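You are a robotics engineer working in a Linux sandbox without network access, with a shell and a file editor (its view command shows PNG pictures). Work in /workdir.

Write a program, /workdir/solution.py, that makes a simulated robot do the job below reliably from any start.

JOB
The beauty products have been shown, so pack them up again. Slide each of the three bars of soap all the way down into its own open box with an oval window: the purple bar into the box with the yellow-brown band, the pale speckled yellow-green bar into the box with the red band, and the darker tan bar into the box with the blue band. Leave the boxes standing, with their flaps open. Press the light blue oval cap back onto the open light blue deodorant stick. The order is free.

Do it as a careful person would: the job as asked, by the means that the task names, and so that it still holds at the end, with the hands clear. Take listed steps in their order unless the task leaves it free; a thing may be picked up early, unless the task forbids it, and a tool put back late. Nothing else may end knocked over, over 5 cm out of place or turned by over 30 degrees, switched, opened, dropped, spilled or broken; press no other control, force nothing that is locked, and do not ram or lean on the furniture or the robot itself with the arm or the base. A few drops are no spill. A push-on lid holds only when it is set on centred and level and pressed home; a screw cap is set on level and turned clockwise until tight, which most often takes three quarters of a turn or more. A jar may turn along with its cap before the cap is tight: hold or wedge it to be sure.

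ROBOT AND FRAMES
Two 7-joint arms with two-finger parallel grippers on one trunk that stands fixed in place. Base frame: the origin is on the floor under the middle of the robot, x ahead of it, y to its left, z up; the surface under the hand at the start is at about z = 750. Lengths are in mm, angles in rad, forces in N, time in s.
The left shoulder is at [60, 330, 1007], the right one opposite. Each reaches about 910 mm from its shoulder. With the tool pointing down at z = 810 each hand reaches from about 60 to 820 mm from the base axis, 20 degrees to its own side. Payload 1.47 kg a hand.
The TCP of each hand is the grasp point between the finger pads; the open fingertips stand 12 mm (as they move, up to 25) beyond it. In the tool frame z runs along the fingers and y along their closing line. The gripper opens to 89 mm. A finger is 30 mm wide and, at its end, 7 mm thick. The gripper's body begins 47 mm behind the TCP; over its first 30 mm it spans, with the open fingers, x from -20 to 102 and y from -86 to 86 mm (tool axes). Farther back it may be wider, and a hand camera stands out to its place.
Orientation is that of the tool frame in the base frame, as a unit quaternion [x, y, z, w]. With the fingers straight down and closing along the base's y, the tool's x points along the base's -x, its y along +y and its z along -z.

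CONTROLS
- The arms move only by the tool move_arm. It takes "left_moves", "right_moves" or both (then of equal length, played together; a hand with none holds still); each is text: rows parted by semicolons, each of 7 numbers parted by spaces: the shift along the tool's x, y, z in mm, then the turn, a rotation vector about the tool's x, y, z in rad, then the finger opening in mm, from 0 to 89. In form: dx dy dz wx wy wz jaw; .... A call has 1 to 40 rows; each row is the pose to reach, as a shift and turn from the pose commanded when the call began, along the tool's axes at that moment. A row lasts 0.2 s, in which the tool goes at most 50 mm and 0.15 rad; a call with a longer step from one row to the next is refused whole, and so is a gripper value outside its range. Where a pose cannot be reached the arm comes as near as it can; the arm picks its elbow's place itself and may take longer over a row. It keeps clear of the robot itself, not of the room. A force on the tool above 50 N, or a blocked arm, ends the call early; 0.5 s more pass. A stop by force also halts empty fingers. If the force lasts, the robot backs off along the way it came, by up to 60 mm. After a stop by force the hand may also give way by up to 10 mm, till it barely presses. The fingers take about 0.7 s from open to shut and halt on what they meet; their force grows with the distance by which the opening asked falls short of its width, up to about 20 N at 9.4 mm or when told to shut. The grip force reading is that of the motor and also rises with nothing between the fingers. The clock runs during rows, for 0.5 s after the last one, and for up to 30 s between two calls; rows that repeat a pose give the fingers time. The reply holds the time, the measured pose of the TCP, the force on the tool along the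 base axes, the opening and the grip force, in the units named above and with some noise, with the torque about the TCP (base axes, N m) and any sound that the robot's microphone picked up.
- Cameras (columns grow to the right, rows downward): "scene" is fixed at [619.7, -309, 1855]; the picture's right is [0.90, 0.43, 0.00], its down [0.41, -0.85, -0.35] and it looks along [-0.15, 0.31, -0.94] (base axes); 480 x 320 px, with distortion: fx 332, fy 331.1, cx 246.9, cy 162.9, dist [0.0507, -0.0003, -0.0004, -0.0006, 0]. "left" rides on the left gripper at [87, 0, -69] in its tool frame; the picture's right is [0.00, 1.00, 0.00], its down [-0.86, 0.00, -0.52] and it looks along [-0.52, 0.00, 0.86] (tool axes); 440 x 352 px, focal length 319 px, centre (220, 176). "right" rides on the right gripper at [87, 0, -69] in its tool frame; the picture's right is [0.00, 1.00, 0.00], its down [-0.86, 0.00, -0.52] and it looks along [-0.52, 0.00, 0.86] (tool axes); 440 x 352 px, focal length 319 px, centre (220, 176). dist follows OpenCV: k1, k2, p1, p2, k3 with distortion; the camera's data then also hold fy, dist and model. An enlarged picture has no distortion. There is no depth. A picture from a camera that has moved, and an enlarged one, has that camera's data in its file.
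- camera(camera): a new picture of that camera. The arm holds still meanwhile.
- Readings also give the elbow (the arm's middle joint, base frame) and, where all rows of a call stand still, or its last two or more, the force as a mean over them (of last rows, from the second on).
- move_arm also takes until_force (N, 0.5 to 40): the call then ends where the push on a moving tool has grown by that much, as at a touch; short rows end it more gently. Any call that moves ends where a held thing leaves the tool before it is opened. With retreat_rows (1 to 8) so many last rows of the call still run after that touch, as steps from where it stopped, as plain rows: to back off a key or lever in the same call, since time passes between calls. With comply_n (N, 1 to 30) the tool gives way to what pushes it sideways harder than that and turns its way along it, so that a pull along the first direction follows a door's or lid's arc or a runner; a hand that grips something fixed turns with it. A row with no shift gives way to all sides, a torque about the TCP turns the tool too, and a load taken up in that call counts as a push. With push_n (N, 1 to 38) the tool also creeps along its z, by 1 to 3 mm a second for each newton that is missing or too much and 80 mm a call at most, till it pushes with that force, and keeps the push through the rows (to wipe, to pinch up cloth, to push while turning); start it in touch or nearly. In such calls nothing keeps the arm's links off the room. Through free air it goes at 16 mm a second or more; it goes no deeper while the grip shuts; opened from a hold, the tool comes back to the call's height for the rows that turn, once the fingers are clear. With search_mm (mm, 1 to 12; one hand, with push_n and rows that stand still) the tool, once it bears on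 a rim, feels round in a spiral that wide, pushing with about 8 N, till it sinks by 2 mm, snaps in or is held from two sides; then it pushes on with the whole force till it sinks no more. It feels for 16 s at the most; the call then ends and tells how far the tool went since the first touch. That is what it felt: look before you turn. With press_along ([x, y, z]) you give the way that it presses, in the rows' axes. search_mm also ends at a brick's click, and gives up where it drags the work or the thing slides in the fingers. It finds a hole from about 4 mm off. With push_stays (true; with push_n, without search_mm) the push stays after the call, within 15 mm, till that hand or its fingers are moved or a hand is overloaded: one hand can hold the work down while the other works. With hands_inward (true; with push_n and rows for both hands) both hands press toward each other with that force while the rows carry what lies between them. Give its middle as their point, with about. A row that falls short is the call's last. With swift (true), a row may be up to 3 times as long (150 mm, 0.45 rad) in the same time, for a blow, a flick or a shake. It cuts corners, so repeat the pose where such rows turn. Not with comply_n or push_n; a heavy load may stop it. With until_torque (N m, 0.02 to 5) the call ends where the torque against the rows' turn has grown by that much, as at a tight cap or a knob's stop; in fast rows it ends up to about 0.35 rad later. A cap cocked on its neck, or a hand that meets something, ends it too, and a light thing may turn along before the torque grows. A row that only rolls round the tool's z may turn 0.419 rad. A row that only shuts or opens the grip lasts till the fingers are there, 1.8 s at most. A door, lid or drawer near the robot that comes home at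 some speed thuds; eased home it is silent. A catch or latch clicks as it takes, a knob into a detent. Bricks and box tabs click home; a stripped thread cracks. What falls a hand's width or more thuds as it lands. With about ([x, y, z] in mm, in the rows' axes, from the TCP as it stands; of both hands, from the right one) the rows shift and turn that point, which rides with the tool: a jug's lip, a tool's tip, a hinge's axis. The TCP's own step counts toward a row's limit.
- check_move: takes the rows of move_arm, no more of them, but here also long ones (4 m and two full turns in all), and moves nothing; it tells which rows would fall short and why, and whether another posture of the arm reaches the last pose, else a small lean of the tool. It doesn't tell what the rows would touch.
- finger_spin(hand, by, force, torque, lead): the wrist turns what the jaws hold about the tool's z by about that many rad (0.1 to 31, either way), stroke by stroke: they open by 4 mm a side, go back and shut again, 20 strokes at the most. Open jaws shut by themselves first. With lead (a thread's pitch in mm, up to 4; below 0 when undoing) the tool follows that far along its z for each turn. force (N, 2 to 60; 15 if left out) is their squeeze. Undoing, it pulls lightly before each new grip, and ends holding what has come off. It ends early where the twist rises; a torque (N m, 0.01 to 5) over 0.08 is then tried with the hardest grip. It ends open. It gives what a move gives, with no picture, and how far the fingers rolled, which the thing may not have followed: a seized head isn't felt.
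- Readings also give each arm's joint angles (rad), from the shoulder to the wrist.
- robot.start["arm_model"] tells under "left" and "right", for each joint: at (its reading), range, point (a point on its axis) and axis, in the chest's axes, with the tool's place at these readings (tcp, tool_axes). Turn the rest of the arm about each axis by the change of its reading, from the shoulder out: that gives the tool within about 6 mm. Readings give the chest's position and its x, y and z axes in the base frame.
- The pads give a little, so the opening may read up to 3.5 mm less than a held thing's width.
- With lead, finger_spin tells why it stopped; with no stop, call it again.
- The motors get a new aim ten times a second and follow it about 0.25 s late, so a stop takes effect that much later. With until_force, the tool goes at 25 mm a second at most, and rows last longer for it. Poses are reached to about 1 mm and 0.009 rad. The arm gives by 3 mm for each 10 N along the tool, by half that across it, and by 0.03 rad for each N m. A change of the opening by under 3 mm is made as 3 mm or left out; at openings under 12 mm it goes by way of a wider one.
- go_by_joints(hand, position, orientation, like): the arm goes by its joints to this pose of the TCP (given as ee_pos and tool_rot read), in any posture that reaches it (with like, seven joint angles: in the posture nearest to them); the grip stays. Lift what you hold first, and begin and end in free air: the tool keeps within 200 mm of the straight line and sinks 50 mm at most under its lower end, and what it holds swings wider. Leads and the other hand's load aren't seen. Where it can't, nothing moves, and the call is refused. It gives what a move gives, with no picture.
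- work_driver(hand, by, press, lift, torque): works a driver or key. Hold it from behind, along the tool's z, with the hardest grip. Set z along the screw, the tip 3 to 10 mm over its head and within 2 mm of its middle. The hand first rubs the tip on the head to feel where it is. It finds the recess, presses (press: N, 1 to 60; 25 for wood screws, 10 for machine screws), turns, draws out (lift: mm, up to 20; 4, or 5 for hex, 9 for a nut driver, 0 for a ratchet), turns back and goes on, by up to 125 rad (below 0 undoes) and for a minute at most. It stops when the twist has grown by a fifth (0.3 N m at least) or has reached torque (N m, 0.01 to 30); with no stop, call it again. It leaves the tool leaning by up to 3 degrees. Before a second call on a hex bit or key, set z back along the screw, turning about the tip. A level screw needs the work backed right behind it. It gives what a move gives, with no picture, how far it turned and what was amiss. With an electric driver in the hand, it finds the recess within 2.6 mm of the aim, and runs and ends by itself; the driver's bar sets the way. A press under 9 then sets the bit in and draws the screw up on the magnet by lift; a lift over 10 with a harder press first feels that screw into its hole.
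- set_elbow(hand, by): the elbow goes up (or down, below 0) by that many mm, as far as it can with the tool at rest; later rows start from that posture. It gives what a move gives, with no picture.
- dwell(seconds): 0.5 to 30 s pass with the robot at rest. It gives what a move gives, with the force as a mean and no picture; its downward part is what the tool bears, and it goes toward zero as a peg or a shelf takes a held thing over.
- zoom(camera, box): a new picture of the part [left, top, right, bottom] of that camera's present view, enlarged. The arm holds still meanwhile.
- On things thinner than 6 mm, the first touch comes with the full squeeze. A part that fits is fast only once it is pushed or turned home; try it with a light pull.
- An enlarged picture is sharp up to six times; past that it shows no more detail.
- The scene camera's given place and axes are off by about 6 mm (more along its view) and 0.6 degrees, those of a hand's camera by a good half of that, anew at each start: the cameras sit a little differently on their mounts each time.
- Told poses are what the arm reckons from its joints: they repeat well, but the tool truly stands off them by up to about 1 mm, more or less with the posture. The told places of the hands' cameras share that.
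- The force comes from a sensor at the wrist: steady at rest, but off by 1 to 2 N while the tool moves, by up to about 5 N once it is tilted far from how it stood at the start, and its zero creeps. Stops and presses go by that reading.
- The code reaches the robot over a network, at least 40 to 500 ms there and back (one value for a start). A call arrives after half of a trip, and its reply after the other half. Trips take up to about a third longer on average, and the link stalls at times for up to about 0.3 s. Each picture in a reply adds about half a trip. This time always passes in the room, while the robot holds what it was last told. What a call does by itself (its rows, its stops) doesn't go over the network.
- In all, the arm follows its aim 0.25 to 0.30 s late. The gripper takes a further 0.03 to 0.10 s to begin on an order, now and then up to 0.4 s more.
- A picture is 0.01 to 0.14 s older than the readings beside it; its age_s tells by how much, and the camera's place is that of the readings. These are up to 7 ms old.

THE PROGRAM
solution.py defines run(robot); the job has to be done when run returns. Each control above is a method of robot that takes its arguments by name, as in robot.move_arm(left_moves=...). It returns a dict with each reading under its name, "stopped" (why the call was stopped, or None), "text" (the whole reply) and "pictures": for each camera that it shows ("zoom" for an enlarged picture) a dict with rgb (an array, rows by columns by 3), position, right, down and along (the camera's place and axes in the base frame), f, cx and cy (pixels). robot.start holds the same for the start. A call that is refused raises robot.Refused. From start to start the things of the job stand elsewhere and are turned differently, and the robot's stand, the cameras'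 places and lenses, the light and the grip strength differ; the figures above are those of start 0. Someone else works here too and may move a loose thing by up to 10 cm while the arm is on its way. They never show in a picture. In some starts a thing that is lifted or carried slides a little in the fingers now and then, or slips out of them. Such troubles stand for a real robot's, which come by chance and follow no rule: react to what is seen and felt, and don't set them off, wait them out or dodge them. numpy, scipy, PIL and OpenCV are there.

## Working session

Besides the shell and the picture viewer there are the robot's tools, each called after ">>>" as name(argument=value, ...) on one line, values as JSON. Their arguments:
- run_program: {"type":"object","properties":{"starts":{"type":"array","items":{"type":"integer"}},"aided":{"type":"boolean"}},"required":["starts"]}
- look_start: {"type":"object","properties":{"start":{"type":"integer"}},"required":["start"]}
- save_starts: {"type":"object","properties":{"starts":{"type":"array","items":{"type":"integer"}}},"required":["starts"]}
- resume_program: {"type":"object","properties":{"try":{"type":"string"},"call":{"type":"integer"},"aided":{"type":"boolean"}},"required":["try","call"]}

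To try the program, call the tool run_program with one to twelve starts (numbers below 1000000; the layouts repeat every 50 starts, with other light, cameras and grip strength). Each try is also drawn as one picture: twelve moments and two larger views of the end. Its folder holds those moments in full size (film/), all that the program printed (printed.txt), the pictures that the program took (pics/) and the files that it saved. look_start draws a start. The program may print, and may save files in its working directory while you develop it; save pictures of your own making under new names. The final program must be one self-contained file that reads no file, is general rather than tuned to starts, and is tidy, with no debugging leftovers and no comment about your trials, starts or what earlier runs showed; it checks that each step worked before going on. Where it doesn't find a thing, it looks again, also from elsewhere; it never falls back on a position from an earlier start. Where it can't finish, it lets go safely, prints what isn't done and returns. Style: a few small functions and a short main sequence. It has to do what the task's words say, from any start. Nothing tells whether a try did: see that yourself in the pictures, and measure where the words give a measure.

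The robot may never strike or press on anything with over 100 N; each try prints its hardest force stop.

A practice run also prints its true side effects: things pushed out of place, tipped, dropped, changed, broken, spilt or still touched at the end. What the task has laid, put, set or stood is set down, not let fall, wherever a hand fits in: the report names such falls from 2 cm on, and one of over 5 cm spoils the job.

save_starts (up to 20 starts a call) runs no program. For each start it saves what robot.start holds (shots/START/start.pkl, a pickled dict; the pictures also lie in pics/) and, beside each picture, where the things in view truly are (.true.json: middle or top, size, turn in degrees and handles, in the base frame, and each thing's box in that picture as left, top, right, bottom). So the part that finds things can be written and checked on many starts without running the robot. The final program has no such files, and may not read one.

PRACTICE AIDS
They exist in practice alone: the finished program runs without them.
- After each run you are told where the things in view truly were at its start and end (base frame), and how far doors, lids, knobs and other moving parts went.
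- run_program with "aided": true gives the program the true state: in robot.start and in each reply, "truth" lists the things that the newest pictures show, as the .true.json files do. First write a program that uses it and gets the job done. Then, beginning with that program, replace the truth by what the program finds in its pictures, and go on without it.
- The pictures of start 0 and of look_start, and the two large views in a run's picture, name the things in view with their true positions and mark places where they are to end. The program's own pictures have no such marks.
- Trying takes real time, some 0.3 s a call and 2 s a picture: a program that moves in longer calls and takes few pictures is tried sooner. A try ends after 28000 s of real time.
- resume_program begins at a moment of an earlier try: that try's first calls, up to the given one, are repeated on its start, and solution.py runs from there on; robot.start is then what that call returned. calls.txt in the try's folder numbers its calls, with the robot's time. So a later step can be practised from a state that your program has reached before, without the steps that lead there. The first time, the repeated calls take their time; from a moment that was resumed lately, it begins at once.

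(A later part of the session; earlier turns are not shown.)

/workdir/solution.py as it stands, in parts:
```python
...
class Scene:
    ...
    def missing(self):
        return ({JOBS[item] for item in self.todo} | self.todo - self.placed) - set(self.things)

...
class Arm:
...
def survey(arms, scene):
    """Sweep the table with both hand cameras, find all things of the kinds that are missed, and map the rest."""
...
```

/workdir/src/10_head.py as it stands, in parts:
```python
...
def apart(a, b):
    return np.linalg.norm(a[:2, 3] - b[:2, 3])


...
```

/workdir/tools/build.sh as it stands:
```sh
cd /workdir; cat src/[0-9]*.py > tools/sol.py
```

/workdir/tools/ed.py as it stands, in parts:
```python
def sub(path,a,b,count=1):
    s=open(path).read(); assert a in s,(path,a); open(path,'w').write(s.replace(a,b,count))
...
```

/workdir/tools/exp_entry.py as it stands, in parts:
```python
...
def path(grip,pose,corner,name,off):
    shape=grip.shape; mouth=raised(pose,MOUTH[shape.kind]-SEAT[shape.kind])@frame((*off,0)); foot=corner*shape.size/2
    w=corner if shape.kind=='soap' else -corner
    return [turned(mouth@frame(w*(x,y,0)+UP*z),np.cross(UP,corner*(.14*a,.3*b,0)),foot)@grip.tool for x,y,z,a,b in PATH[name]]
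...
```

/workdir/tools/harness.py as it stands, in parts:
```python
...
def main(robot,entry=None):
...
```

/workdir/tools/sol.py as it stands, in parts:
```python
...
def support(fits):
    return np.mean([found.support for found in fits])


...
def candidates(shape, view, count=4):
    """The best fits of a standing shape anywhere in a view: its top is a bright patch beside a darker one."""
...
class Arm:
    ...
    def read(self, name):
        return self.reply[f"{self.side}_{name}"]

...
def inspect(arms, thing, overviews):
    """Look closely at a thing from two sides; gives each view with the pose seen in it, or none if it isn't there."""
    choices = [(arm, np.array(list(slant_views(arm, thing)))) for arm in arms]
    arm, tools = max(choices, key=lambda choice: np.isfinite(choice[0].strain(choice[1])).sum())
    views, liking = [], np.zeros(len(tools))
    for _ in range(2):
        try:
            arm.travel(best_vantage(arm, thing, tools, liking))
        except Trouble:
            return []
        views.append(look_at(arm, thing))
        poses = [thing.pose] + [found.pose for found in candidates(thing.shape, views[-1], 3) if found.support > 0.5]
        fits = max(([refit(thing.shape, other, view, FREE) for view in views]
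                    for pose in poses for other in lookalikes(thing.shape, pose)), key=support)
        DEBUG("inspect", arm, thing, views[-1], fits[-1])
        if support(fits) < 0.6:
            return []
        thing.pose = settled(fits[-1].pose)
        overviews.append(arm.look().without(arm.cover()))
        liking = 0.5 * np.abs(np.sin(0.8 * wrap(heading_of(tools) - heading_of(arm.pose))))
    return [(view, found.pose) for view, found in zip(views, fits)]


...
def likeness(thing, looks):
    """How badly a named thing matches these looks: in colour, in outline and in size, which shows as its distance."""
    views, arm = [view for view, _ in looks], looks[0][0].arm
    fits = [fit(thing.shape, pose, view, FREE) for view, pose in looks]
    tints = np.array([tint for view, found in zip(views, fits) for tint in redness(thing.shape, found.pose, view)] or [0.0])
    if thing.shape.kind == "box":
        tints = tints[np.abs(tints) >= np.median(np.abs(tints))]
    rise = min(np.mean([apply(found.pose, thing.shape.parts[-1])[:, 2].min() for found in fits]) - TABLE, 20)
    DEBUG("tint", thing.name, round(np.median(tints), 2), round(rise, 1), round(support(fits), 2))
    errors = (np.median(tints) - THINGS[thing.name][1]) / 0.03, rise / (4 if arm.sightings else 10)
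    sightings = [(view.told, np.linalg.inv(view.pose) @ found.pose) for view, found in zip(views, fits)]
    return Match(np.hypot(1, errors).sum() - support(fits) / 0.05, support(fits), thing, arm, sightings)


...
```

View /workdir/runs/031_start3007/film.png

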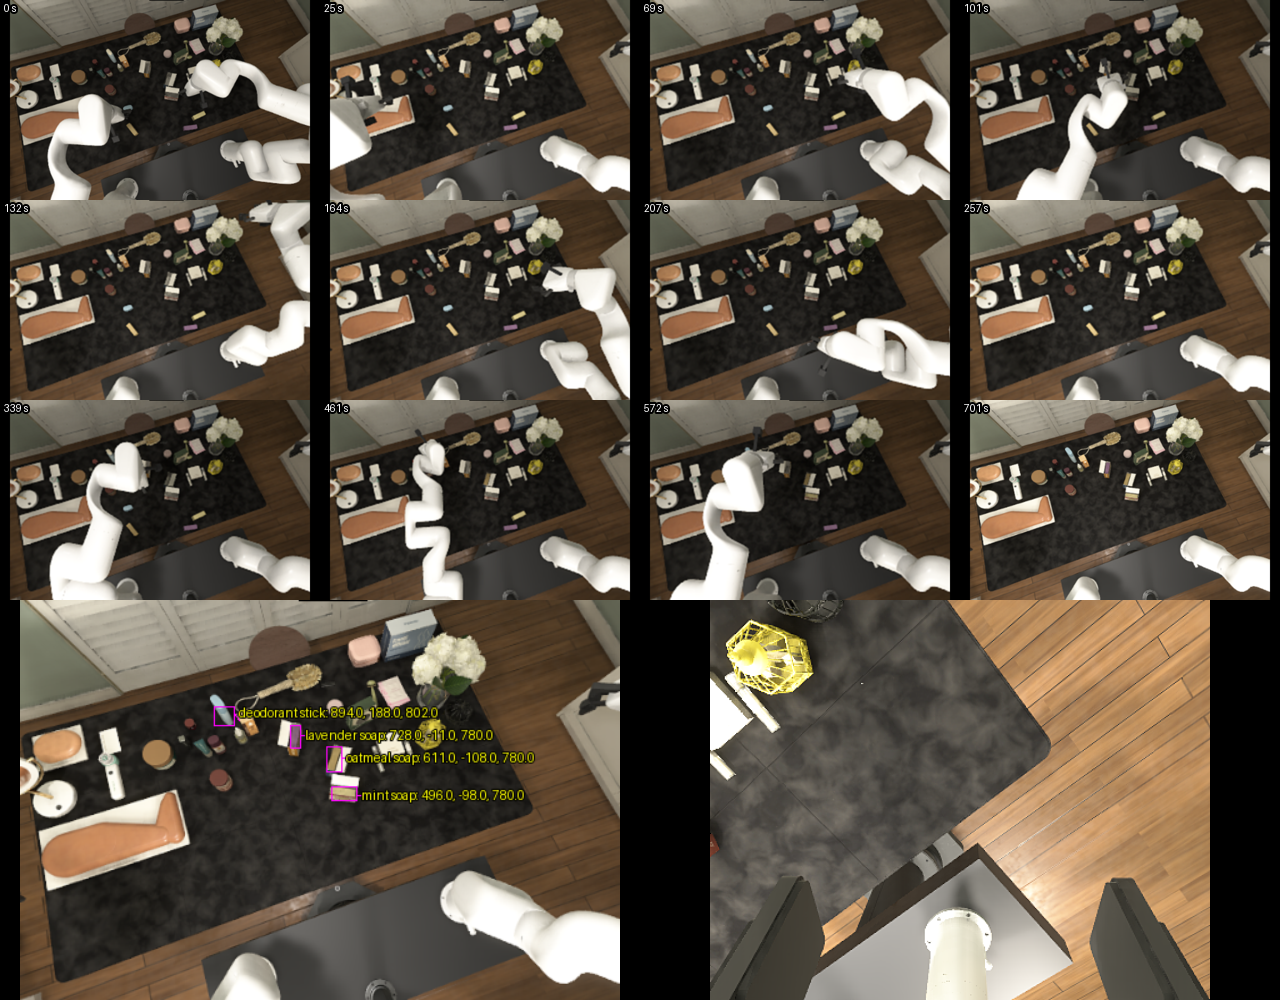

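```bash
cd /workdir; ls runs/031_start3007 runs/031_start3007/film; head -c 1500 runs/031_start3007/calls.txt; ls runs/031_start3007/pics | wc -l; du -sh runs
```

```text
runs/031_start3007:
calls.txt
film
film.png
pics
printed.txt
solution.py

runs/031_start3007/film:
00_0s.png
01_25s.png
02_69s.png
03_101s.png
04_132s.png
05_164s.png
06_207s.png
07_257s.png
08_339s.png
09_461s.png
10_572s.png
11_701s.png
1 0.9 s move_arm
2 2.2 s move_arm
3 5.1 s go_by_joints
4 7.7 s go_by_joints
5 8.8 s move_arm
6 12.8 s go_by_joints
7 13.2 s camera
8 14.8 s go_by_joints
9 16.5 s go_by_joints
10 16.9 s camera
11 19.2 s go_by_joints
12 20.7 s go_by_joints
13 21.0 s camera
14 23.8 s go_by_joints
15 24.1 s camera
16 25.3 s move_arm
17 27.8 s go_by_joints
18 29.8 s go_by_joints
19 31.7 s go_by_joints
20 32.0 s camera
21 33.8 s go_by_joints
22 35.5 s go_by_joints
23 35.8 s camera
24 37.4 s go_by_joints
25 38.9 s go_by_joints
26 39.3 s camera
27 42.2 s go_by_joints
28 42.5 s camera
29 68.7 s go_by_joints
30 71.4 s go_by_joints
31 71.9 s zoom
32 74.5 s camera
33 77.8 s go_by_joints
34 79.9 s go_by_joints
35 80.3 s zoom
36 84.8 s camera
37 87.8 s go_by_joints
38 89.5 s go_by_joints
39 91.3 s go_by_joints
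40 93.9 s go_by_joints
41 95.7 s go_by_joints
42 96.1 s zoom
43 98.4 s camera
44 101.2 s go_by_joints
45 103.3 s go_by_joints
46 103.6 s zoom
47 107.4 s camera
48 110.4 s go_by_joints
49 112.8 s go_by_joints
50 114.8 s go_by_joints
51 117.3 s go_by_joints
52 119.0 s go_by_joints
53 119.2 s zoom
54 121.9 s camera
55 125.1 s go_by_joints
56 126.9 s go_by_joints
57 127.2 s zoom
58 131.7 s go_by_joints
59 134.2 s go_by_joints
60 134.5 s zoom
61 137.1 s camera
62 138.9 s move_arm
63 139.2 s zoom
64 143.6 s camera
65 146.7 s go_by_joints
66 149.6 s go_by_joints
67 150.0 s zoom
68 152.8 s camera
69 155.2 s go_by_joints
70 158.4 s go_by_joints
71 158.8 s zoom
72 163.8 s camera
73 172.0 s go_by_joints
74 173.218
5.3G	runs
```

```bash
cd /workdir && cat runs/031_start3007/printed.txt; ls runs/031_start3007/pics | grep png | tr '\n' ' '; cat tools/mont.py; df -h /workdir | tail -1
```

```text
the purple soap is not where it was
000_left.png 000_right.png 000_scene.png 009_left.png 012_left.png 016_left.png 018_left.png 025_right.png 028_right.png 032_right.png 034_right.png 039_zoom.png 040_right.png 045_zoom.png 046_right.png 054_zoom.png 055_left.png 059_zoom.png 060_left.png 068_zoom.png 069_right.png 073_zoom.png 077_zoom.png 078_right.png 081_zoom.png 082_right.png 086_zoom.png 087_right.png 091_zoom.png 092_right.png 099_zoom.png 100_left.png 104_zoom.png 105_left.png 112_zoom.png 113_right.png 116_zoom.png 117_right.png 123_zoom.png 124_left.png 126_zoom.png 127_left.png 131_zoom.png 132_left.png 135_zoom.png 136_left.png 142_zoom.png 143_right.png 146_zoom.png 152_zoom.png 153_left.png 156_zoom.png 157_left.png 161_zoom.png 163_zoom.png 164_left.png 167_zoom.png 168_left.png 174_zoom.png 180_zoom.png 181_left.png 183_zoom.png 184_left.png 188_zoom.png 190_zoom.png 193_zoom.png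 200_zoom.png 201_zoom.png 203_zoom.png 204_zoom.png 211_zoom.png 222_zoom.png 224_zoom.png 227_zoom.png 233_zoom.png 234_zoom.png 237_zoom.png 238_zoom.png 244_zoom.png 260_zoom.png 262_zoom.png 265_zoom.png 270_zoom.png 271_zoom.png 274_zoom.png 275_zoom.png 281_zoom.png 294_zoom.png 295_left.png 299_left.png 301_left.png 305_left.png 308_left.png 313_right.png 315_right.png 318_right.png 321_right.png 325_zoom.png 326_right.png 328_zoom.png 329_right.png 336_zoom.png 338_zoom.png 342_zoom.png 349_zoom.png 350_zoom.png 352_zoom.png 353_zoom.png 359_zoom.png import cv2,numpy as np,sys
def mont(files,out,cols=2,scale=1.0,labels=None):
    ims=[f if isinstance(f,np.ndarray) else cv2.imread(f) for f in files]
    ims=[cv2.resize(i,None,fx=scale,fy=scale,interpolation=cv2.INTER_CUBIC if scale>1 else cv2.INTER_AREA) for i in ims]
    h=max(i.shape[0] for i in ims); w=max(i.shape[1] for i in ims)
    rows=(len(ims)+cols-1)//cols
    o=np.zeros((rows*h,cols*w,3),np.uint8)
    for k,i in enumerate(ims):
        if labels: cv2.putText(i,str(labels[k]),(5,18),0,0.55,(0,255,255),2)
        o[k//cols*h:k//cols*h+i.shape[0],k%cols*w:k%cols*w+i.shape[1]]=i
    cv2.imwrite(out,o)
if __name__=='__main__':
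    f=[x for x in sys.argv[4:] if __import__("os").path.exists(x)]
    mont(f,sys.argv[1],int(sys.argv[2]),float(sys.argv[3]),[x.split('/')[-1][:-4] for x in f])
/dev/vda        252G  6.8G   75G   9% /
```

```bash
cd /workdir && d=runs/031_start3007/pics; python tools/mont.py view/a.png 4 0.6 $d/{112_zoom,116_zoom,123_zoom,126_zoom,131_zoom,135_zoom,294_zoom,295_left,325_zoom,328_zoom,336_zoom,338_zoom}.png; python -c "
import cv2; print(cv2.imread('view/a.png').shape)"
```

```text
(633, 1056, 3)
```

View /workdir/view/a.png

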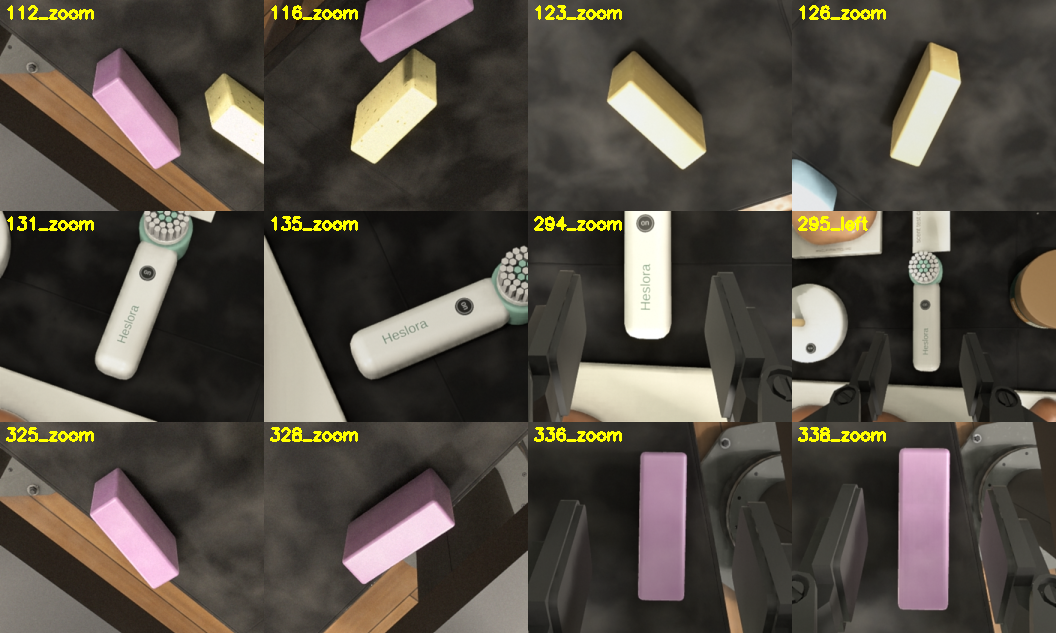

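```bash
cd /workdir && cp solution.py tools/fallback_v1.py && sh tools/build.sh && cat > tools/sol_survey.py <<'EOF'
import sys; sys.path.insert(0,'/workdir/tools')
import harness, sol
def entry(robot):
    scene = sol.Scene()
    arms = left, right = sol.Arm(robot, "left", scene), sol.Arm(robot, "right", scene)
    left.other, right.other = right, left
    sol.survey(arms, scene)
    print(scene.missing())
def run(robot): harness.main(robot, entry)
EOF
cp tools/sol_survey.py solution.py; cat tools/spy.py
```

```text
"""Dev wrapper: logs every call into log.txt / log.pkl."""
import pickle,numpy as np
class Spy:
    def __init__(s,robot):
        s.robot=robot; s.start=robot.start; s.Refused=robot.Refused; s.f=open('log.txt','w'); s.n=0; s.log=[('start',{},robot.start)]; s.truth={}
        s.note(robot.start)
    def note(s,r):
        for t in r.get('truth',[]):
            if 'centre' in t: s.truth[t['name']]=t
    def __getattr__(s,name):
        def call(**kw):
            r=getattr(s.robot,name)(**kw); s.n+=1; s.log.append((name,kw,r)); s.note(r)
            side='left' if 'left_moves' in kw else kw.get('hand','right')
            a={k:(v if 'moves' not in k else '%d rows'%(v.count(';')+1)) for k,v in kw.items() if k not in('like','position','orientation')}
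            x={k:v for k,v in r.items() if k not in s.start and 'joints allow' not in k}
            b=[r.get(side+k) for k in ('_ee_pos','_contact_force','_gripper_width','_joint angles')] if name in('move_arm','go_by_joints') else ''
            print(s.n,r.get('clock'),name,a,b,r.get('stopped') or '',x or '',file=s.f,flush=True)
            return r
        return call
    def save(s): pickle.dump(s.log,open('log.pkl','wb'))
```

>>> run_program(starts=[3007], aided=true)

```text
start 3007: the program ran to its end; ended at 288 s after 149 calls; force stops 0; side effects: none; picture: runs/032_start3007/film.png
truly, at the start (base frame, mm): lavender soap middle [271.0, -140.0, 778.0], turned 79.0 degrees; lavender soap box top [729.0, -11.0, 752.0], turned -26.0 degrees; mint soap middle [323.0, -218.0, 778.0], turned -84.0 degrees; oatmeal soap middle [378.0, 200.0, 778.0], turned 21.0 degrees; oatmeal soap box top [609.0, -114.0, 752.0], turned 144.0 degrees; deodorant stick middle [894.0, 189.0, 802.0], turned 21.0 degrees; mint soap box flap middle [526.0, -114.0, 823.0], turned to 160.0 degrees (shut 0.0, open 160.0); oatmeal soap box flap middle [591.0, -139.0, 823.0], turned to 160.0 degrees (shut 0.0, open 160.0); mint soap box middle [499.0, -99.0, 783.0], turned -118.0 degrees; perfume vial middle [571.0, -257.0, 758.0], turned -93.0 degrees; oatmeal soap box middle [609.0, -114.0, 783.0], turned 144.0 degrees; deodorant cap middle [520.0, 190.0, 767.0], turned -90.0 degrees; perfume sample box flap middle [573.0, -311.0, 759.0], turned to 0.0 degrees (shut 0.0, open 160.0); perfume cap middle [615.0, -259.0, 758.0], turned -93.0 degrees; citrus perfume spray head middle [618.0, -259.0, 758.0], slid to -0.0 (shut 0.0, open 2.0); perfume sample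 box middle [613.0, -313.0, 759.0], turned 87.0 degrees
truly, at the end (base frame, mm): lavender soap middle [271.0, -140.0, 778.0], turned 79.0 degrees; lavender soap box top [729.0, -11.0, 752.0], turned -26.0 degrees; mint soap middle [323.0, -218.0, 778.0], turned -84.0 degrees; oatmeal soap middle [378.0, 200.0, 778.0], turned 21.0 degrees; oatmeal soap box top [609.0, -114.0, 752.0], turned 144.0 degrees; deodorant stick middle [894.0, 189.0, 802.0], turned 21.0 degrees; body butter jar lid middle [667.0, 260.0, 808.0], turned -76.0 degrees; body butter jar middle [667.0, 260.0, 780.0], turned -76.0 degrees; foundation cap middle [787.0, 239.0, 820.0], turned -82.0 degrees; primer tube middle [788.0, 281.0, 804.0], turned 101.0 degrees; deodorant cap middle [520.0, 190.0, 767.0], turned -90.0 degrees; foundation bottle middle [787.0, 239.0, 788.0], turned -82.0 degrees; oil dropper middle [800.0, 159.0, 802.0], turned -76.0 degrees; face oil box flap middle [828.0, 121.0, 844.0], turned to -0.0 degrees (shut 0.0, open 160.0); primer cap middle [787.0, 281.0, 762.0], turned 101.0 degrees; face oil bottle middle [800.0, 159.0, 780.0], turned -76.0 degrees
truly, parts that move: mint soap box flap turns from 0 (shut) to 160 (open) degrees: 160 at the start, 160 to 160 on the way, 160 at the end; oatmeal soap box flap turns from 0 (shut) to 160 (open) degrees: 160 at the start, 160 to 160 on the way, 160 at the end; perfume sample box flap turns from 0 (shut) to 160 (open) degrees: 0 at the start, 0 to 0 on the way, 0 at the end; citrus perfume spray head slides from 0 (shut) to 2 (open) mm: -0 at the start, -0 to -0 on the way, -0 at the end; yellow cage lid turns from 0 (shut) to 105 (open) degrees: -0 at the start, -0 to -0 on the way, -0 at the end; black cage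 lid turns from 0 (shut) to 105 (open) degrees: -0 at the start, -0 to -0 on the way, -0 at the end; lavender soap box flap turns from 0 (shut) to 160 (open) degrees: 160 at the start, 160 to 160 on the way, 160 at the end; face oil box flap turns from 0 (shut) to 160 (open) degrees: -0 at the start, -0 to -0 on the way, -0 at the end
{'purple soap'}
BAD[271.0, -140.0, 778.0] BAD[323.0, -218.0, 778.0] BAD[378.0, 200.0, 778.0] BAD[520.0, 190.0, 767.0] cpu 73
```

```bash
cd /workdir && d=runs/032_start3007; grep -v calibrate $d/dbg.txt | sed -n '14,70p' | cut -c1-190 | sed 's/  */ /g'; grep -n "" $d/log.txt | sed -n '84,100p' | cut -c1-260
```

```text
60 t119 cpu31 tint yellow-brown box -0.09 15.4 0.64
60 t119 cpu31 tint red box -0.09 15.0 0.63
60 t119 cpu31 tint blue box -0.09 15.4 0.64
63 t126 cpu33 inspect r thing 18 0.78 seen 0.80 [-82.43 -16.84 -1.61 0.55 2.16 178.93] vs oatmeal soap box [ 332.6 -358.1 -1. ] dyaw -56.6 tilt 0
66 t131 cpu35 inspect r thing 18 0.64 seen 1.00 [ 30.36 -13.79 -64.65 7.55 -10.7 4.72] vs oatmeal soap box [ 351.4 -334.4 -64.9] dyaw -52.5 tilt 0
67 t131 cpu35 tint yellow-brown box 0.33 -45.8 0.73
67 t131 cpu35 tint red box 0.33 -45.7 0.74
67 t131 cpu35 tint blue box 0.33 -45.8 0.73
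70 t138 cpu37 inspect r thing 17 0.98 seen 1.00 [ -3.54 42.28 2.19 -0.51 -0.5 -178.83] vs oatmeal soap box [1.8 4. 2.8] dyaw -0.9 tilt 0
74 t147 cpu41 inspect r thing 17 0.99 seen 1.00 [-2.17 8.23 -1.82 0.52 -0.08 -0.17] vs oatmeal soap box [-1.5 -3.7 -1.2] dyaw -1.1 tilt 0
75 t147 cpu41 tint yellow-brown box -0.12 -0.1 0.98
75 t147 cpu42 tint red box -0.12 4.4 0.86
75 t147 cpu42 tint blue box -0.12 -0.1 0.98
75 t147 cpu42 found red box vs mint soap box [-0.5 1.7 0.6] dyaw -1.1 tilt 0
75 t147 cpu42 found yellow-brown box vs lavender soap box [-0.2 -1.3 0.6] dyaw -1.0 tilt 0
75 t147 cpu42 found blue box vs oatmeal soap box [1. 0.2 0.6] dyaw -0.7 tilt 0
80 t166 cpu48 inspect l thing 0 0.99 seen 1.00 [ 1.57 -2.04 0.6 -0.45 -0.61 0.13] vs deodorant stick [ 0.3 -1.4 1.1] dyaw -0.5 tilt 0
84 t173 cpu48 inspect l thing 0 0.97 seen 1.00 [-1.35 -0.3 0.19 -0.79 -0.2 -0.19] vs deodorant stick [-0.6 -1.7 0.7] dyaw -0.7 tilt 0
85 t173 cpu49 tint stick -0.08 20 0.98
85 t173 cpu49 found stick vs deodorant stick [ 0.2 -1.1 0.5] dyaw -0.6 tilt 0
90 t188 cpu54 inspect r thing 3 1.01 seen 0.56 [-69.02 -66.49 1.7 -0.31 -0.28 16.47] vs mint soap [-0.1 1.9 1.8] dyaw -0.7 tilt 0
93 t193 cpu54 inspect r thing 3 0.99 seen 1.00 [-5.96 -1.23 -8.3 1.75 -1.3 0.21] vs mint soap [ 2.7 -4.4 -8.2] dyaw -0.5 tilt 0
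94 t193 cpu54 tint purple soap -0.06 -4.0 1.0
94 t193 cpu54 tint speckled soap -0.06 -0.4 1.0
94 t193 cpu55 tint tan soap -0.06 -4.0 1.0
99 t202 cpu55 inspect l thing 4 1.01 seen 1.00 [-0.16 2.31 -0.48 -0.62 0.29 0.29] vs oatmeal soap [ 1.7 0.2 -0.3] dyaw -0.3 tilt 0
102 t206 cpu55 inspect l thing 4 1.01 seen 1.00 [-2.03 2.23 -0.77 0.03 -0.29 -0.02] vs oatmeal soap [-1.1 1.2 -0.6] dyaw -0.3 tilt 0
103 t206 cpu55 tint purple soap 0.01 -0.9 1.01
103 t206 cpu55 tint speckled soap 0.01 8.1 1.01
103 t206 cpu56 tint tan soap 0.01 -0.9 1.01
106 t212 cpu56 inspect l thing 8 0.75 seen 1.00 [-12.01 -6.58 44.07 1.39 -5.06 -1.09] vs deodorant stick [-143.5 385. 20.1] dyaw -22.7 tilt 0
110 t218 cpu56 inspect l thing 8 0.42 seen 1.00 [ 6.3 -0.81 -24.12 3.12 -1.76 -1.53] vs deodorant stick [-136. 383. -3.6] dyaw -24.3 tilt 0
111 t218 cpu56 tint purple soap -0.03 20 0.82
111 t218 cpu56 tint speckled soap -0.03 20 0.66
111 t218 cpu56 tint tan soap -0.03 20 0.82
116 t228 cpu57 inspect r thing 10 0.64 seen 0.70 [ 27.26 -26.04 25.72 1.6 2.2 -86.26] vs oatmeal soap box [ 360.2 -314.8 20.8] dyaw 36.9 tilt 0
120 t234 cpu57 inspect r thing 10 0.26 seen 1.00 [ 2.08 1.06 1.48 2.79 -4.03 0.39] vs oatmeal soap box [ 360.4 -315.1 22.2] dyaw 37.2 tilt 0
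125 t242 cpu58 inspect l thing 13 0.81 seen 1.00 [-50.46 -8.68 65.89 3.29 -3.81 -0.63] vs deodorant stick [-150.2 382. 41.9] dyaw -22.4 tilt 0
129 t247 cpu58 inspect l thing 13 0.41 seen 1.00 [ -6.07 -21.47 16.72 -5.85 5.17 1. ] vs deodorant stick [-155.2 362.6 57. ] dyaw -21.4 tilt 0
130 t247 cpu58 tint purple soap -0.03 20 0.65
130 t247 cpu58 tint speckled soap -0.03 20 0.65
130 t247 cpu58 tint tan soap -0.03 20 0.65
133 t253 cpu59 inspect l thing 16 0.86 seen 0.80 [-56.74 -3.26 20.06 -1.69 -5.18 -0.63] vs deodorant stick [-120.1 389.7 -3.9] dyaw -22.6 tilt 0
137 t258 cpu59 inspect l thing 16 0.71 seen 1.00 [-3.93 -0.02 -5.05 13.29 -0.28 -1.06] vs deodorant stick [-123.9 383.1 -9.9] dyaw -23.7 tilt 0
138 t258 cpu59 tint purple soap -0.03 18.6 0.83
138 t258 cpu59 tint speckled soap -0.03 20 0.82
138 t258 cpu59 tint tan soap -0.03 18.6 0.83
141 t264 cpu60 inspect l thing 17 0.21 seen 1.00 [-1.86 10.16 6.82 0.57 -0.28 -1.63] vs deodorant cap [156.5 531.8 18. ] dyaw -1.9 tilt 0
141 t264 cpu60 found speckled soap vs mint soap [0.6 1.9 0.1] dyaw -0.3 tilt 0
141 t264 cpu60 found tan soap vs oatmeal soap [ 0.2 -0.2 0.1] dyaw -0.1 tilt 0
144 t273 cpu64 inspect l thing 3 1.01 seen 1.00 [ 3.1 0.54 -3.69 0.52 -0.59 -0.39] vs deodorant cap [-0.7 1.3 -3.9] dyaw -0.2 tilt 0
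147 t277 cpu65 inspect l thing 3 1.01 seen 1.00 [-2.97 0.47 -3.63 0.07 0.43 0.05] vs deodorant cap [-1.3 -1.3 -3.8] dyaw -0.1 tilt 0
148 t277 cpu65 tint cap -0.09 -4.0 1.01
148 t277 cpu65 found cap vs deodorant cap [-1. -0. -0.2] dyaw -0.1 tilt 0
84:84 None zoom {'camera': 'left', 'box': [154, 39, 288, 147]}   {'3.26 times; it has an f, cx and cy of its own': ''}
85:85 None camera {'camera': 'left'}   {'taken': ''}
86:86 181.3 go_by_joints {'hand': 'left'} [[537.2, 520.8, 1155.5], [-1.0, -0.5, -0.3], 88.8, [-0.494, -0.244, -0.012, 1.967, 0.424, 0.96, -0.803]]  
87:87 183.3 go_by_joints {'hand': 'left'} [[365.8, 587.2, 1220.1], [-0.2, 0.0, -0.5], 88.8, [-0.705, -0.325, 0.003, 1.689, 0.005, 1.576, -0.005]]  
88:88 185.4 go_by_joints {'hand': 'right'} [[365.4, -318.3, 1155.2], [-0.3, -0.3, 0.0], 88.8, [0.038, -0.634, 0.002, 2.089, -0.002, 1.564, 0.021]]  
89:89 188.1 go_by_joints {'hand': 'right'} [[364.7, -49.5, 1090.2], [-0.2, -0.3, 0.3], 88.8, [0.74, -0.257, 0.003, 1.967, 0.002, 1.384, 0.0]]  
90:90 None zoom {'camera': 'right', 'box': [146, 121, 294, 239]}   {'2.97 times; it has an f, cx and cy of its own': ''}
91:91 None camera {'camera': 'right'}   {'taken': ''}
92:92 192.7 go_by_joints {'hand': 'right'} [[183.1, -44.6, 1090.5], [-0.2, -0.4, -0.2], 88.8, [1.107, -0.579, 0.016, 2.217, 0.054, 1.487, -1.225]]  
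93:93 None zoom {'camera': 'right', 'box': [136, 178, 277, 290]}   {'3.12 times; it has an f, cx and cy of its own': ''}
94:94 None camera {'camera': 'right'}   {'taken': ''}
95:95 196.5 go_by_joints {'hand': 'right'} [[274.5, -316.8, 1155.3], [-0.4, 0.0, -0.1], 88.8, [-0.075, -0.888, 0.009, 2.203, 0.106, 1.745, -0.866]]  
96:96 198.8 go_by_joints {'hand': 'right'} [[366.2, -588.1, 1220.6], [0.0, -0.5, 0.2], 88.8, [-0.712, -0.323, 0.009, 1.689, 0.005, 1.573, 0.0]]  
97:97 200.6 go_by_joints {'hand': 'left'} [[432.5, 367.4, 1154.8], [-0.3, 0.1, 0.2], 88.8, [-0.098, -0.414, 0.002, 1.936, -0.007, 1.496, 0.052]]  
98:98 202.3 go_by_joints {'hand': 'left'} [[498.5, 147.8, 1090.0], [0.2, 0.2, 0.4], 88.8, [0.335, -0.051, 0.056, 1.756, 0.003, 1.389, 0.002]]  
99:99 None zoom {'camera': 'left', 'box': [148, 117, 292, 232]}   {'3.06 times; it has an f, cx and cy of its own': ''}
100:100 None camera {'camera': 'left'}   {'taken': ''}
```

```bash
cd /workdir && cat > /tmp/cons.py <<'EOF'
import glob,re,numpy as np
num=lambda s:np.array([float(x) for x in s.split()])
R=[];F=[]
for d in sorted(glob.glob('runs/0[23]*/dbg.txt')):
    L=[l for l in open(d) if l.split()[3:4]==['inspect']]
    for a,b in zip(L,L[1:]):
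        wa,wb=a.split(),b.split()
        if wa[4:7]!=wb[4:7] or int(wb[0])-int(wa[0])>9 or 'vs' not in b: continue
        va,vb=[re.findall(r'\[([^\]]*)\]',x) for x in (a,b)]
        sa,sb=[float(w[w.index('seen')-1]) for w in(wa,wb)]
        o,e=num(vb[0]),num(vb[1]); name=b.split(' vs ')[1].split('[')[0]
        row=(d[5:19],wb[0],name,sa,sb,np.abs(o[:3]).max().round(1),np.abs(o[3:5]).max().round(1),abs(o[5]).round(1),np.abs(e).max().round(0),np.abs(num(va[0])[:2]).max())
        (R if np.abs(e).max()<14 else F).append(row)
print(len(R),len(F))
A=np.array([r[3:] for r in R],float)
for q in (50,90,97,100): print(q,np.percentile(A,q,axis=0).round(2))
print('odd real'); 
for r in R:
    if r[5]>11 or r[6]>3 or r[7]>3 or min(r[3:5])<.8 or r[-1]>45: print(*r)
print('false')
for r in F:
    if (r[3]+r[4])/2>.62: print(*r)
EOF
python /tmp/cons.py
```

```text
283 64
50 [1.   1.   3.9  0.5  0.1  3.   2.43]
90 [ 1.01  1.01 10.1   2.4   0.5   9.    6.13]
97 [ 1.01  1.01 12.71  3.65  3.72 11.   32.34]
100 [  1.01   1.01 102.    28.9  179.    14.   122.96]
odd real
021_start1003/ 424 oatmeal soap  0.92 0.91 8.1 3.7 0.2 6.0 5.86
021_start1005/ 43 mint soap box  0.82 0.92 11.8 2.3 0.8 11.0 3.55
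021_start1005/ 798 mint soap  0.67 0.91 5.2 28.9 4.5 9.0 4.29
021_start1005/ 1052 lavender soap box  0.61 0.31 8.9 2.2 1.5 7.0 21.78
021_start1019/ 55 mint soap box  0.71 0.8 4.3 2.2 0.6 5.0 2.75
021_start1019/ 71 oatmeal soap  1.01 0.99 2.5 3.6 0.1 3.0 0.43
021_start1019/ 80 mint soap  1.01 1.01 73.6 0.1 151.2 2.0 0.66
021_start1019/ 566 deodorant cap  0.68 0.99 5.3 1.2 0.0 6.0 1.08
021_start1026/ 44 mint soap box  0.96 0.92 6.2 2.5 2.8 3.0 99.51
021_start1026/ 80 mint soap  0.99 1.0 12.6 3.0 0.0 12.0 6.81
021_start1047/ 35 lavender soap box  0.97 1.01 102.0 0.9 145.1 7.0 122.96
021_start1047/ 42 oatmeal soap box  0.98 0.92 7.2 0.5 0.3 8.0 96.68
028_start2002/ 35 oatmeal soap box  0.98 0.64 8.8 4.9 0.1 5.0 7.72
028_start2002/ 60 deodorant stick  0.99 0.92 1.0 1.4 178.5 2.0 1.06
028_start2002/ 73 mint soap  1.0 0.99 4.6 6.8 0.1 3.0 78.63
028_start2018/ 36 oatmeal soap box  0.99 0.88 11.6 0.2 0.0 10.0 4.23
028_start2018/ 92 oatmeal soap  1.01 1.0 3.1 3.2 0.1 3.0 0.16
028_start2020/ 54 mint soap box  0.77 0.92 7.6 1.6 0.1 7.0 2.42
028_start2020/ 83 mint soap  1.0 1.0 12.8 2.1 0.2 13.0 3.7
028_start2032/ 72 lavender soap  1.0 0.99 2.4 3.8 0.1 2.0 2.14
028_start2032/ 91 mint soap  0.99 1.0 11.3 2.4 0.4 11.0 4.04
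028_start2032/ 149 lavender soap  1.0 0.99 2.8 4.2 0.1 3.0 0.13
028_start2034/ 82 mint soap  1.0 1.0 13.7 2.8 0.1 14.0 2.98
028_start2037/ 52 mint soap box  0.91 0.94 11.4 2.0 0.5 11.0 6.18
029_start1019/ 55 mint soap box  0.69 0.84 4.5 2.6 0.3 5.0 3.08
029_start1019/ 76 mint soap  1.01 1.01 73.3 0.1 27.8 2.0 0.72
029_start1019/ 140 deodorant cap  0.67 0.7 3.2 0.3 0.3 3.0 0.66
030_start2108/ 44 mint soap box  0.86 0.9 13.9 2.7 0.4 13.0 11.88
030_start2108/ 77 mint soap  0.96 1.0 77.5 1.3 36.1 8.0 1.57
030_start2112/ 45 oatmeal soap box  0.69 0.93 9.7 0.9 179.0 8.0 5.58
030_start2140/ 35 mint soap box  0.89 0.78 5.9 2.6 1.1 9.0 1.44
030_start2140/ 72 mint soap  1.0 0.99 11.6 1.3 0.3 8.0 7.11
030_start2143/ 87 mint soap  0.99 0.98 13.2 1.5 0.2 13.0 7.93
030_start2148/ 37 mint soap box  0.82 0.91 7.3 4.1 178.9 3.0 6.14
030_start2148/ 73 oatmeal soap  0.89 0.99 3.2 4.1 0.0 3.0 1.02
030_start2148/ 82 mint soap  0.99 0.98 6.7 8.4 0.2 1.0 3.62
032_start3007/ 35 mint soap box  0.92 0.94 93.8 2.8 98.1 2.0 3.89
032_start3007/ 93 mint soap  1.01 0.99 8.3 1.8 0.2 8.0 69.02
false
021_start1003/ 52 lavender soap  1.01 0.44 75.3 16.6 178.1 70.0 149.3
021_start1005/ 413 oatmeal soap  0.69 0.65 11.3 1.7 0.8 124.0 22.25
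021_start1005/ 786 oatmeal soap  0.93 0.33 15.4 5.8 5.6 139.0 80.74
021_start1019/ 90 deodorant cap  0.82 0.58 61.6 1.3 91.0 434.0 23.03
021_start1019/ 98 deodorant cap  0.73 0.8 38.4 8.3 2.8 400.0 5.12
021_start1019/ 113 deodorant cap  0.82 0.77 16.4 4.5 2.2 403.0 69.81
021_start1019/ 125 mint soap box  0.67 0.62 63.2 1.3 83.5 246.0 70.91
021_start1019/ 267 deodorant cap  0.82 0.83 64.3 6.8 2.7 411.0 23.2
021_start1019/ 288 mint soap box  0.79 0.66 23.6 5.3 57.4 372.0 98.84
021_start1019/ 362 oatmeal soap  0.77 0.48 14.7 1.7 4.3 31.0 2.66
021_start1019/ 378 mint soap box  0.69 0.66 7.3 2.0 0.7 220.0 1.34
021_start1019/ 502 deodorant cap  0.82 0.74 17.6 8.2 0.6 393.0 22.39
021_start1019/ 520 deodorant cap  0.75 0.81 63.6 5.0 2.3 412.0 29.82
021_start1019/ 534 mint soap box  0.68 0.66 11.0 2.3 1.1 218.0 24.26
021_start1019/ 544 deodorant cap  0.8 0.7 11.9 0.4 1.5 398.0 59.78
021_start1019/ 578 mint soap box  0.73 0.65 84.6 2.3 34.4 369.0 53.3
021_start1019/ 668 deodorant cap  0.62 0.71 21.9 5.0 8.0 400.0 94.49
028_start2002/ 83 deodorant cap  0.8 0.76 17.1 9.1 0.1 394.0 18.35
028_start2002/ 91 deodorant cap  0.71 0.84 68.6 6.2 2.5 413.0 3.1
028_start2018/ 55 deodorant stick  0.79 0.8 4.0 0.5 179.0 105.0 6.54
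028_start2034/ 51 mint soap  0.79 0.88 6.8 1.5 0.2 146.0 3.53
029_start1019/ 94 deodorant cap  0.7 0.79 33.0 10.1 1.0 403.0 3.94
029_start1019/ 109 deodorant cap  0.86 0.76 16.2 11.7 0.7 380.0 56.59
029_start1019/ 128 mint soap box  0.84 0.49 22.6 7.3 1.8 362.0 91.75
029_start1019/ 174 mint soap box  0.63 0.66 50.2 3.4 93.4 366.0 89.45
029_start1019/ 311 mint soap box  0.71 0.69 47.5 5.0 144.9 354.0 55.02
030_start2135/ 54 mint soap box  0.97 0.93 4.0 0.8 0.3 16.0 8.4
030_start2140/ 88 oatmeal soap box  0.68 0.66 5.6 12.6 1.8 396.0 3.73
030_start2168/ 51 deodorant stick  0.9 0.88 3.3 1.1 1.0 105.0 3.37
032_start3007/ 59 oatmeal soap box  0.73 0.57 29.4 0.9 0.7 366.0 29.55
032_start3007/ 66 oatmeal soap box  0.78 0.64 64.6 10.7 4.7 351.0 82.43
032_start3007/ 137 deodorant stick  0.86 0.71 5.0 13.3 1.1 383.0 56.74
```

```bash
cd /workdir && cat > /tmp/cons2.py <<'EOF'
import glob,re,numpy as np
num=lambda s:np.array([float(x) for x in s.split()])
rows=[]
for d in sorted(glob.glob('runs/0[23]*/dbg.txt')):
    last=None;grp=[]
    for l in list(open(d))+['0 0 0 x']:
        w=l.split()
        if w[3:4]==['tint']: grp.append((w[-1],w[-2],w[-3],w[4]))
        else:
            if grp and last and 'vs' in last:
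                g=max(grp); e=np.abs(num(re.findall(r'\[([^\]]*)\]',last)[1])).max()
                rows.append((d[5:19],last.split()[0],g[3],float(g[0]),float(g[1]),float(g[2]),e))
            grp=[]
            if w[3:4]==['inspect']: last=l
box=lambda r:r[2] in('red','blue','yellow-brown','stick')
for name,sel in(('box',box),('item',lambda r:not box(r))):
    real=np.array([r[3:5] for r in rows if sel(r) and r[-1]<17]); print(name,len(real),np.percentile(real,[0,2,10,50,90,98,100],axis=0).T.round(2))
    for r in rows:
        if sel(r) and (r[-1]>=17 and r[3]>(.66 if name=='box' else .78) or r[-1]<17 and r[3]<.9): print(*r)
EOF
python /tmp/cons2.py
```

```text
box 106 [[ 0.8   0.85  0.9   0.97  0.99  0.99  0.99]
 [-9.7  -6.99 -4.7   0.45  8.7  20.   20.  ]]
021_start1003/ 52 yellow-brown 0.71 -56.6 0.0 70.4
021_start1019/ 55 red 0.89 4.1 0.53 4.9
028_start2002/ 35 yellow-brown 0.86 2.9 -0.14 4.7
028_start2018/ 47 yellow-brown 0.87 5.8 0.16 5.6
028_start2018/ 55 red 0.98 4.6 0.5 105.4
028_start2032/ 42 red 0.8 1.8 0.52 4.3
028_start2032/ 53 yellow-brown 0.86 6.5 0.15 8.0
028_start2034/ 51 red 0.98 -2.5 0.54 145.5
029_start1019/ 55 red 0.81 1.2 0.56 4.9
030_start2112/ 45 red 0.86 0.8 -0.21 8.3
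030_start2140/ 35 red 0.88 5.6 0.59 8.8
030_start2140/ 48 yellow-brown 0.88 4.0 -0.18 5.3
030_start2141/ 41 red 0.85 3.9 -0.19 3.0
030_start2168/ 51 red 0.95 1.2 0.56 105.3
032_start3007/ 66 red 0.74 -45.7 0.33 351.4
item 181 [[ 0.68  0.95  1.    1.01  1.01  1.01  1.01]
 [-6.   -5.12 -4.1   0.2   8.3   9.76 14.4 ]]
021_start1019/ 113 speckled 0.81 14.5 -0.03 403.0
021_start1019/ 267 speckled 0.81 48.3 -0.03 411.4
021_start1019/ 520 tan 0.86 77.9 -0.03 412.0
021_start1019/ 566 cap 0.84 -5.3 -0.15 5.5
028_start2002/ 91 speckled 0.83 54.9 -0.03 412.6
029_start1019/ 94 tan 0.79 5.1 -0.03 402.6
029_start1019/ 109 speckled 0.82 20.0 -0.02 380.5
029_start1019/ 140 cap 0.68 -3.0 -0.15 3.4
032_start3007/ 110 tan 0.82 20.0 -0.03 383.0
032_start3007/ 137 tan 0.83 18.6 -0.03 383.1
```

```bash
cd /workdir && python - <<'EOF'
import sys; sys.path.insert(0,'tools')
from ed import *
sub(C,"""        poses = [thing.pose] + [found.pose for found in candidates(thing.shape, views[-1], 3) if found.support > 0.5]
""","""        poses = [thing.pose] + [found.pose for found in candidates(thing.shape, views[-1], 3)
                                if found.support > 0.5 and apart(found.pose, thing.pose) < 60]
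""") if 'candidates(thing.shape, views[-1], 3)' in open(C).read() else print('not C')
sub(C,"support(fits) / 0.05, support(fits), thing, arm, sightings)","support(fits) / 0.05, support(fits) * (rise > -20), thing, arm, sightings)")
EOF
cat tools/ed.py; grep -h "refused\|SAY" runs/030*/dbg.txt | cut -c1-250; sed -n '345,368p' runs/030_start2140/log.txt | cut -c1-330
```

```text
def sub(path,a,b,count=1):
    s=open(path).read(); assert a in s,(path,a); open(path,'w').write(s.replace(a,b,count))
def between(path,a,b,new):
    s=open(path).read(); i=s.index(a); j=s.index(b,i) if b else len(s); open(path,'w').write(s[:i]+new+s[j:])
H,S,V,A,C,P,X=['/workdir/src/'+n for n in ('10_head.py','20_shapes.py','30_vision.py','40_arm.py','50_scene.py','60_plan.py','70_act.py')]
106 t215 cpu77 SAY the tan soap has slipped out of the fingers
238 t451 cpu115 refused [669.12 175.58 926.6 ] it found no way there; nothing moved
146 t286 cpu98 SAY the tan soap has slipped out of the fingers
237 t453 cpu141 SAY the tan soap has slipped out of the fingers
283 t534 cpu167 SAY the tan soap has slipped out of the fingers
358 t666 cpu193 refused [564.3  151.8  922.54] it found no way there; nothing moved
359 t668 cpu193 refused [648.71  65.39 922.53] it found no way there; nothing moved
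360 t669 cpu193 refused [697.53  12.59 922.5 ] it found no way there; nothing moved
362 t672 cpu193 SAY the left arm did not get where it was sent
362 t672 cpu194 refused [629.61  18.94 922.8 ] it found no way there; nothing moved
363 t674 cpu194 refused [541.21 -42.94 922.65] it found no way there; nothing moved
364 t676 cpu194 refused [ 452.82 -104.82  922.5 ] it found no way there; nothing moved
116 t222 cpu88 SAY the tan soap caught on the blue box
144 t293 cpu99 SAY the speckled soap has slipped out of the fingers
289 t566 cpu150 refused [592.28 305.16 921.2 ] it found no way there; nothing moved
290 t567 cpu150 refused [711.95 320.67 921.2 ] it found no way there; nothing moved
213 t438 cpu130 refused [467.09 177.94 922.61] it found no way there; nothing moved
214 t440 cpu130 refused [403.19 116.52 922.61] it found no way there; nothing moved
215 t441 cpu130 refused [451.49  52.26 922.61] it found no way there; nothing moved
216 t442 cpu130 refused [499.79 -12.   922.6 ] it found no way there; nothing moved
137 t290 cpu93 SAY the tan soap has slipped out of the fingers
188 t391 cpu123 SAY the tan soap has slipped out of the fingers
237 t488 cpu154 SAY the tan soap has slipped out of the fingers
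288 t580 cpu180 SAY the tan soap has slipped out of the fingers
345 642.4 move_arm {'left_moves': '23 rows', 'until_force': 4.0} [[569.4, 232.2, 832.6], [0.4, 1.2, 0.1], 0.0, [0.051, 0.34, 0.145, 2.016, -0.059, 0.794, -1.354]] stopped in row 17 (left hand): the force on the tool changed by as much as was asked; the commanded pose now lies on the row's line, as far along as the tool got {'sto
346 644.2 move_arm {'left_moves': '6 rows'} [[568.5, 231.6, 909.5], [0.6, 0.9, -0.5], 0.0, [0.042, 0.218, 0.157, 1.944, -0.033, 0.983, -1.37]]  
347 645.6 move_arm {'left_moves': '1 rows'} [[568.5, 231.5, 909.4], [0.6, 0.9, -0.5], 88.8, [0.042, 0.218, 0.157, 1.943, -0.033, 0.983, -1.37]]  {'left_mean force': [0.45, 0.97, -0.46], 'right_mean force': [0.11, -0.29, 0.13]}
348 648.3 move_arm {'left_moves': '1 rows'} [[568.5, 231.5, 909.4], [0.5, 1.0, -0.5], 78.8, [0.042, 0.218, 0.157, 1.943, -0.033, 0.983, -1.37]]  {'left_mean force': [0.45, 0.99, -0.44], 'right_mean force': [0.12, -0.27, 0.11]}
349 650.2 go_by_joints {'hand': 'left'} [[491.6, 205.2, 908.2], [0.6, 0.6, -1.4], 78.8, [-0.693, -0.26, 0.909, 2.485, 0.775, 0.614, -1.159]]  
350 654.2 go_by_joints {'hand': 'left'} [[415.4, 178.2, 907.1], [0.8, -2.8, -2.7], 78.8, [-0.264, -0.559, 0.593, 2.878, -1.292, -0.047, 1.672]]  
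351 None zoom {'camera': 'left', 'box': [85, 88, 213, 191]}   {'3.42 times; it has an f, cx and cy of its own': ''}
352 656.1 move_arm {'left_moves': '5 rows'} [[479.8, 238.2, 829.8], [0.9, -2.3, -2.8], 78.8, [-1.52, -0.78, 1.669, 2.843, -0.627, -0.771, 1.169]]  
353 None zoom {'camera': 'left', 'box': [145, 137, 311, 271]}   {'2.63 times; it has an f, cx and cy of its own': ''}
354 660.6 move_arm {'left_moves': '19 rows', 'until_force': 5.0} [[514.8, 237.8, 787.8], [0.8, -2.7, -2.5], 78.8, [-1.766, -0.939, 1.922, 2.698, -0.52, -0.871, 1.199]]  
355 662.4 move_arm {'left_moves': '1 rows'} [[514.9, 237.3, 787.5], [1.0, -2.5, -2.9], 57.2, [-1.765, -0.932, 1.918, 2.695, -0.531, -0.859, 1.197]]  {'left_mean force': [0.97, -2.59, -2.89], 'right_mean force': [0.1, -0.21, 0.13]}
356 None zoom {'camera': 'left', 'box': [121, 175, 342, 352]}   {'1.99 times; it has an f, cx and cy of its own': ''}
357 664.9 move_arm {'left_moves': '7 rows'} [[479.3, 238.2, 829.5], [1.3, -2.7, -3.0], 57.2, [-1.522, -0.778, 1.672, 2.847, -0.621, -0.775, 1.162]]  
358 666.2 move_arm {'left_moves': '3 rows'} [[479.3, 238.3, 922.3], [0.9, -2.7, -2.9], 56.8, [-0.852, -0.487, 0.845, 2.766, -1.215, -0.332, 1.398]]  
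359 667.8 move_arm {'left_moves': '4 rows'} [[564.3, 152.0, 923.7], [0.9, -1.7, -2.9], 56.8, [-1.74, -0.171, 1.868, 2.45, -1.014, -0.295, 0.974]]  
360 669.3 move_arm {'left_moves': '4 rows'} [[648.8, 66.9, 922.9], [0.8, -0.4, -3.1], 56.8, [-2.389, -0.6, 2.424, 1.7, -1.721, -0.623, 1.688]]  
361 671.2 move_arm {'left_moves': '6 rows'} [[686.3, 23.9, 921.8], [0.3, 1.8, -3.5], 56.8, [-2.744, -1.171, 2.456, 0.625, -1.765, -1.173, 1.84]]  {'left hand out of reach, approached as far as the arm can': 'row 5 (row 5: the arm is stretched; short by 3.0 mm and 0.017 rad)'}
362 672.2 move_arm {'left_moves': '3 rows'} [[686.4, 22.7, 923.1], [0.2, 1.6, -3.2], 56.8, [-2.801, -1.253, 2.442, 0.421, -1.768, -1.206, 1.944]]  {'left hand out of reach, approached as far as the arm can': 'row 2 (row 2: the arm is stretched; short by 8.0 mm and 0.052 rad)'}
363 674.2 move_arm {'left_moves': '2 rows'} [[629.8, 18.4, 922.6], [0.4, 0.7, -3.6], 56.8, [-2.356, -0.789, 2.314, 1.504, -1.635, -0.949, 1.543]]  
364 676.4 move_arm {'left_moves': '3 rows'} [[541.9, -43.8, 923.1], [0.5, 0.8, -3.4], 56.8, [-2.028, -0.517, 2.304, 1.897, -1.616, -0.628, 1.539]]  
365 677.9 move_arm {'left_moves': '3 rows'} [[454.1, -106.0, 923.1], [1.3, 0.1, -3.2], 56.8, [-1.695, -0.339, 2.285, 2.066, -1.691, -0.297, 1.766]]  
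366 679.3 move_arm {'left_moves': '3 rows'} [[454.3, -105.6, 831.1], [0.5, 0.4, -3.2], 56.8, [-1.543, -0.71, 2.131, 2.244, -0.855, -0.604, 1.164]]  
367 None zoom {'camera': 'left', 'box': [121, 175, 342, 352]}   {'1.99 times; it has an f, cx and cy of its own': ''}
368 682.3 move_arm {'left_moves': '11 rows', 'until_force': 5.0} [[451.6, -103.7, 795.3], [0.7, 0.2, -3.1], 56.8, [-1.567, -0.827, 2.168, 2.236, -0.777, -0.684, 1.129]]  
```

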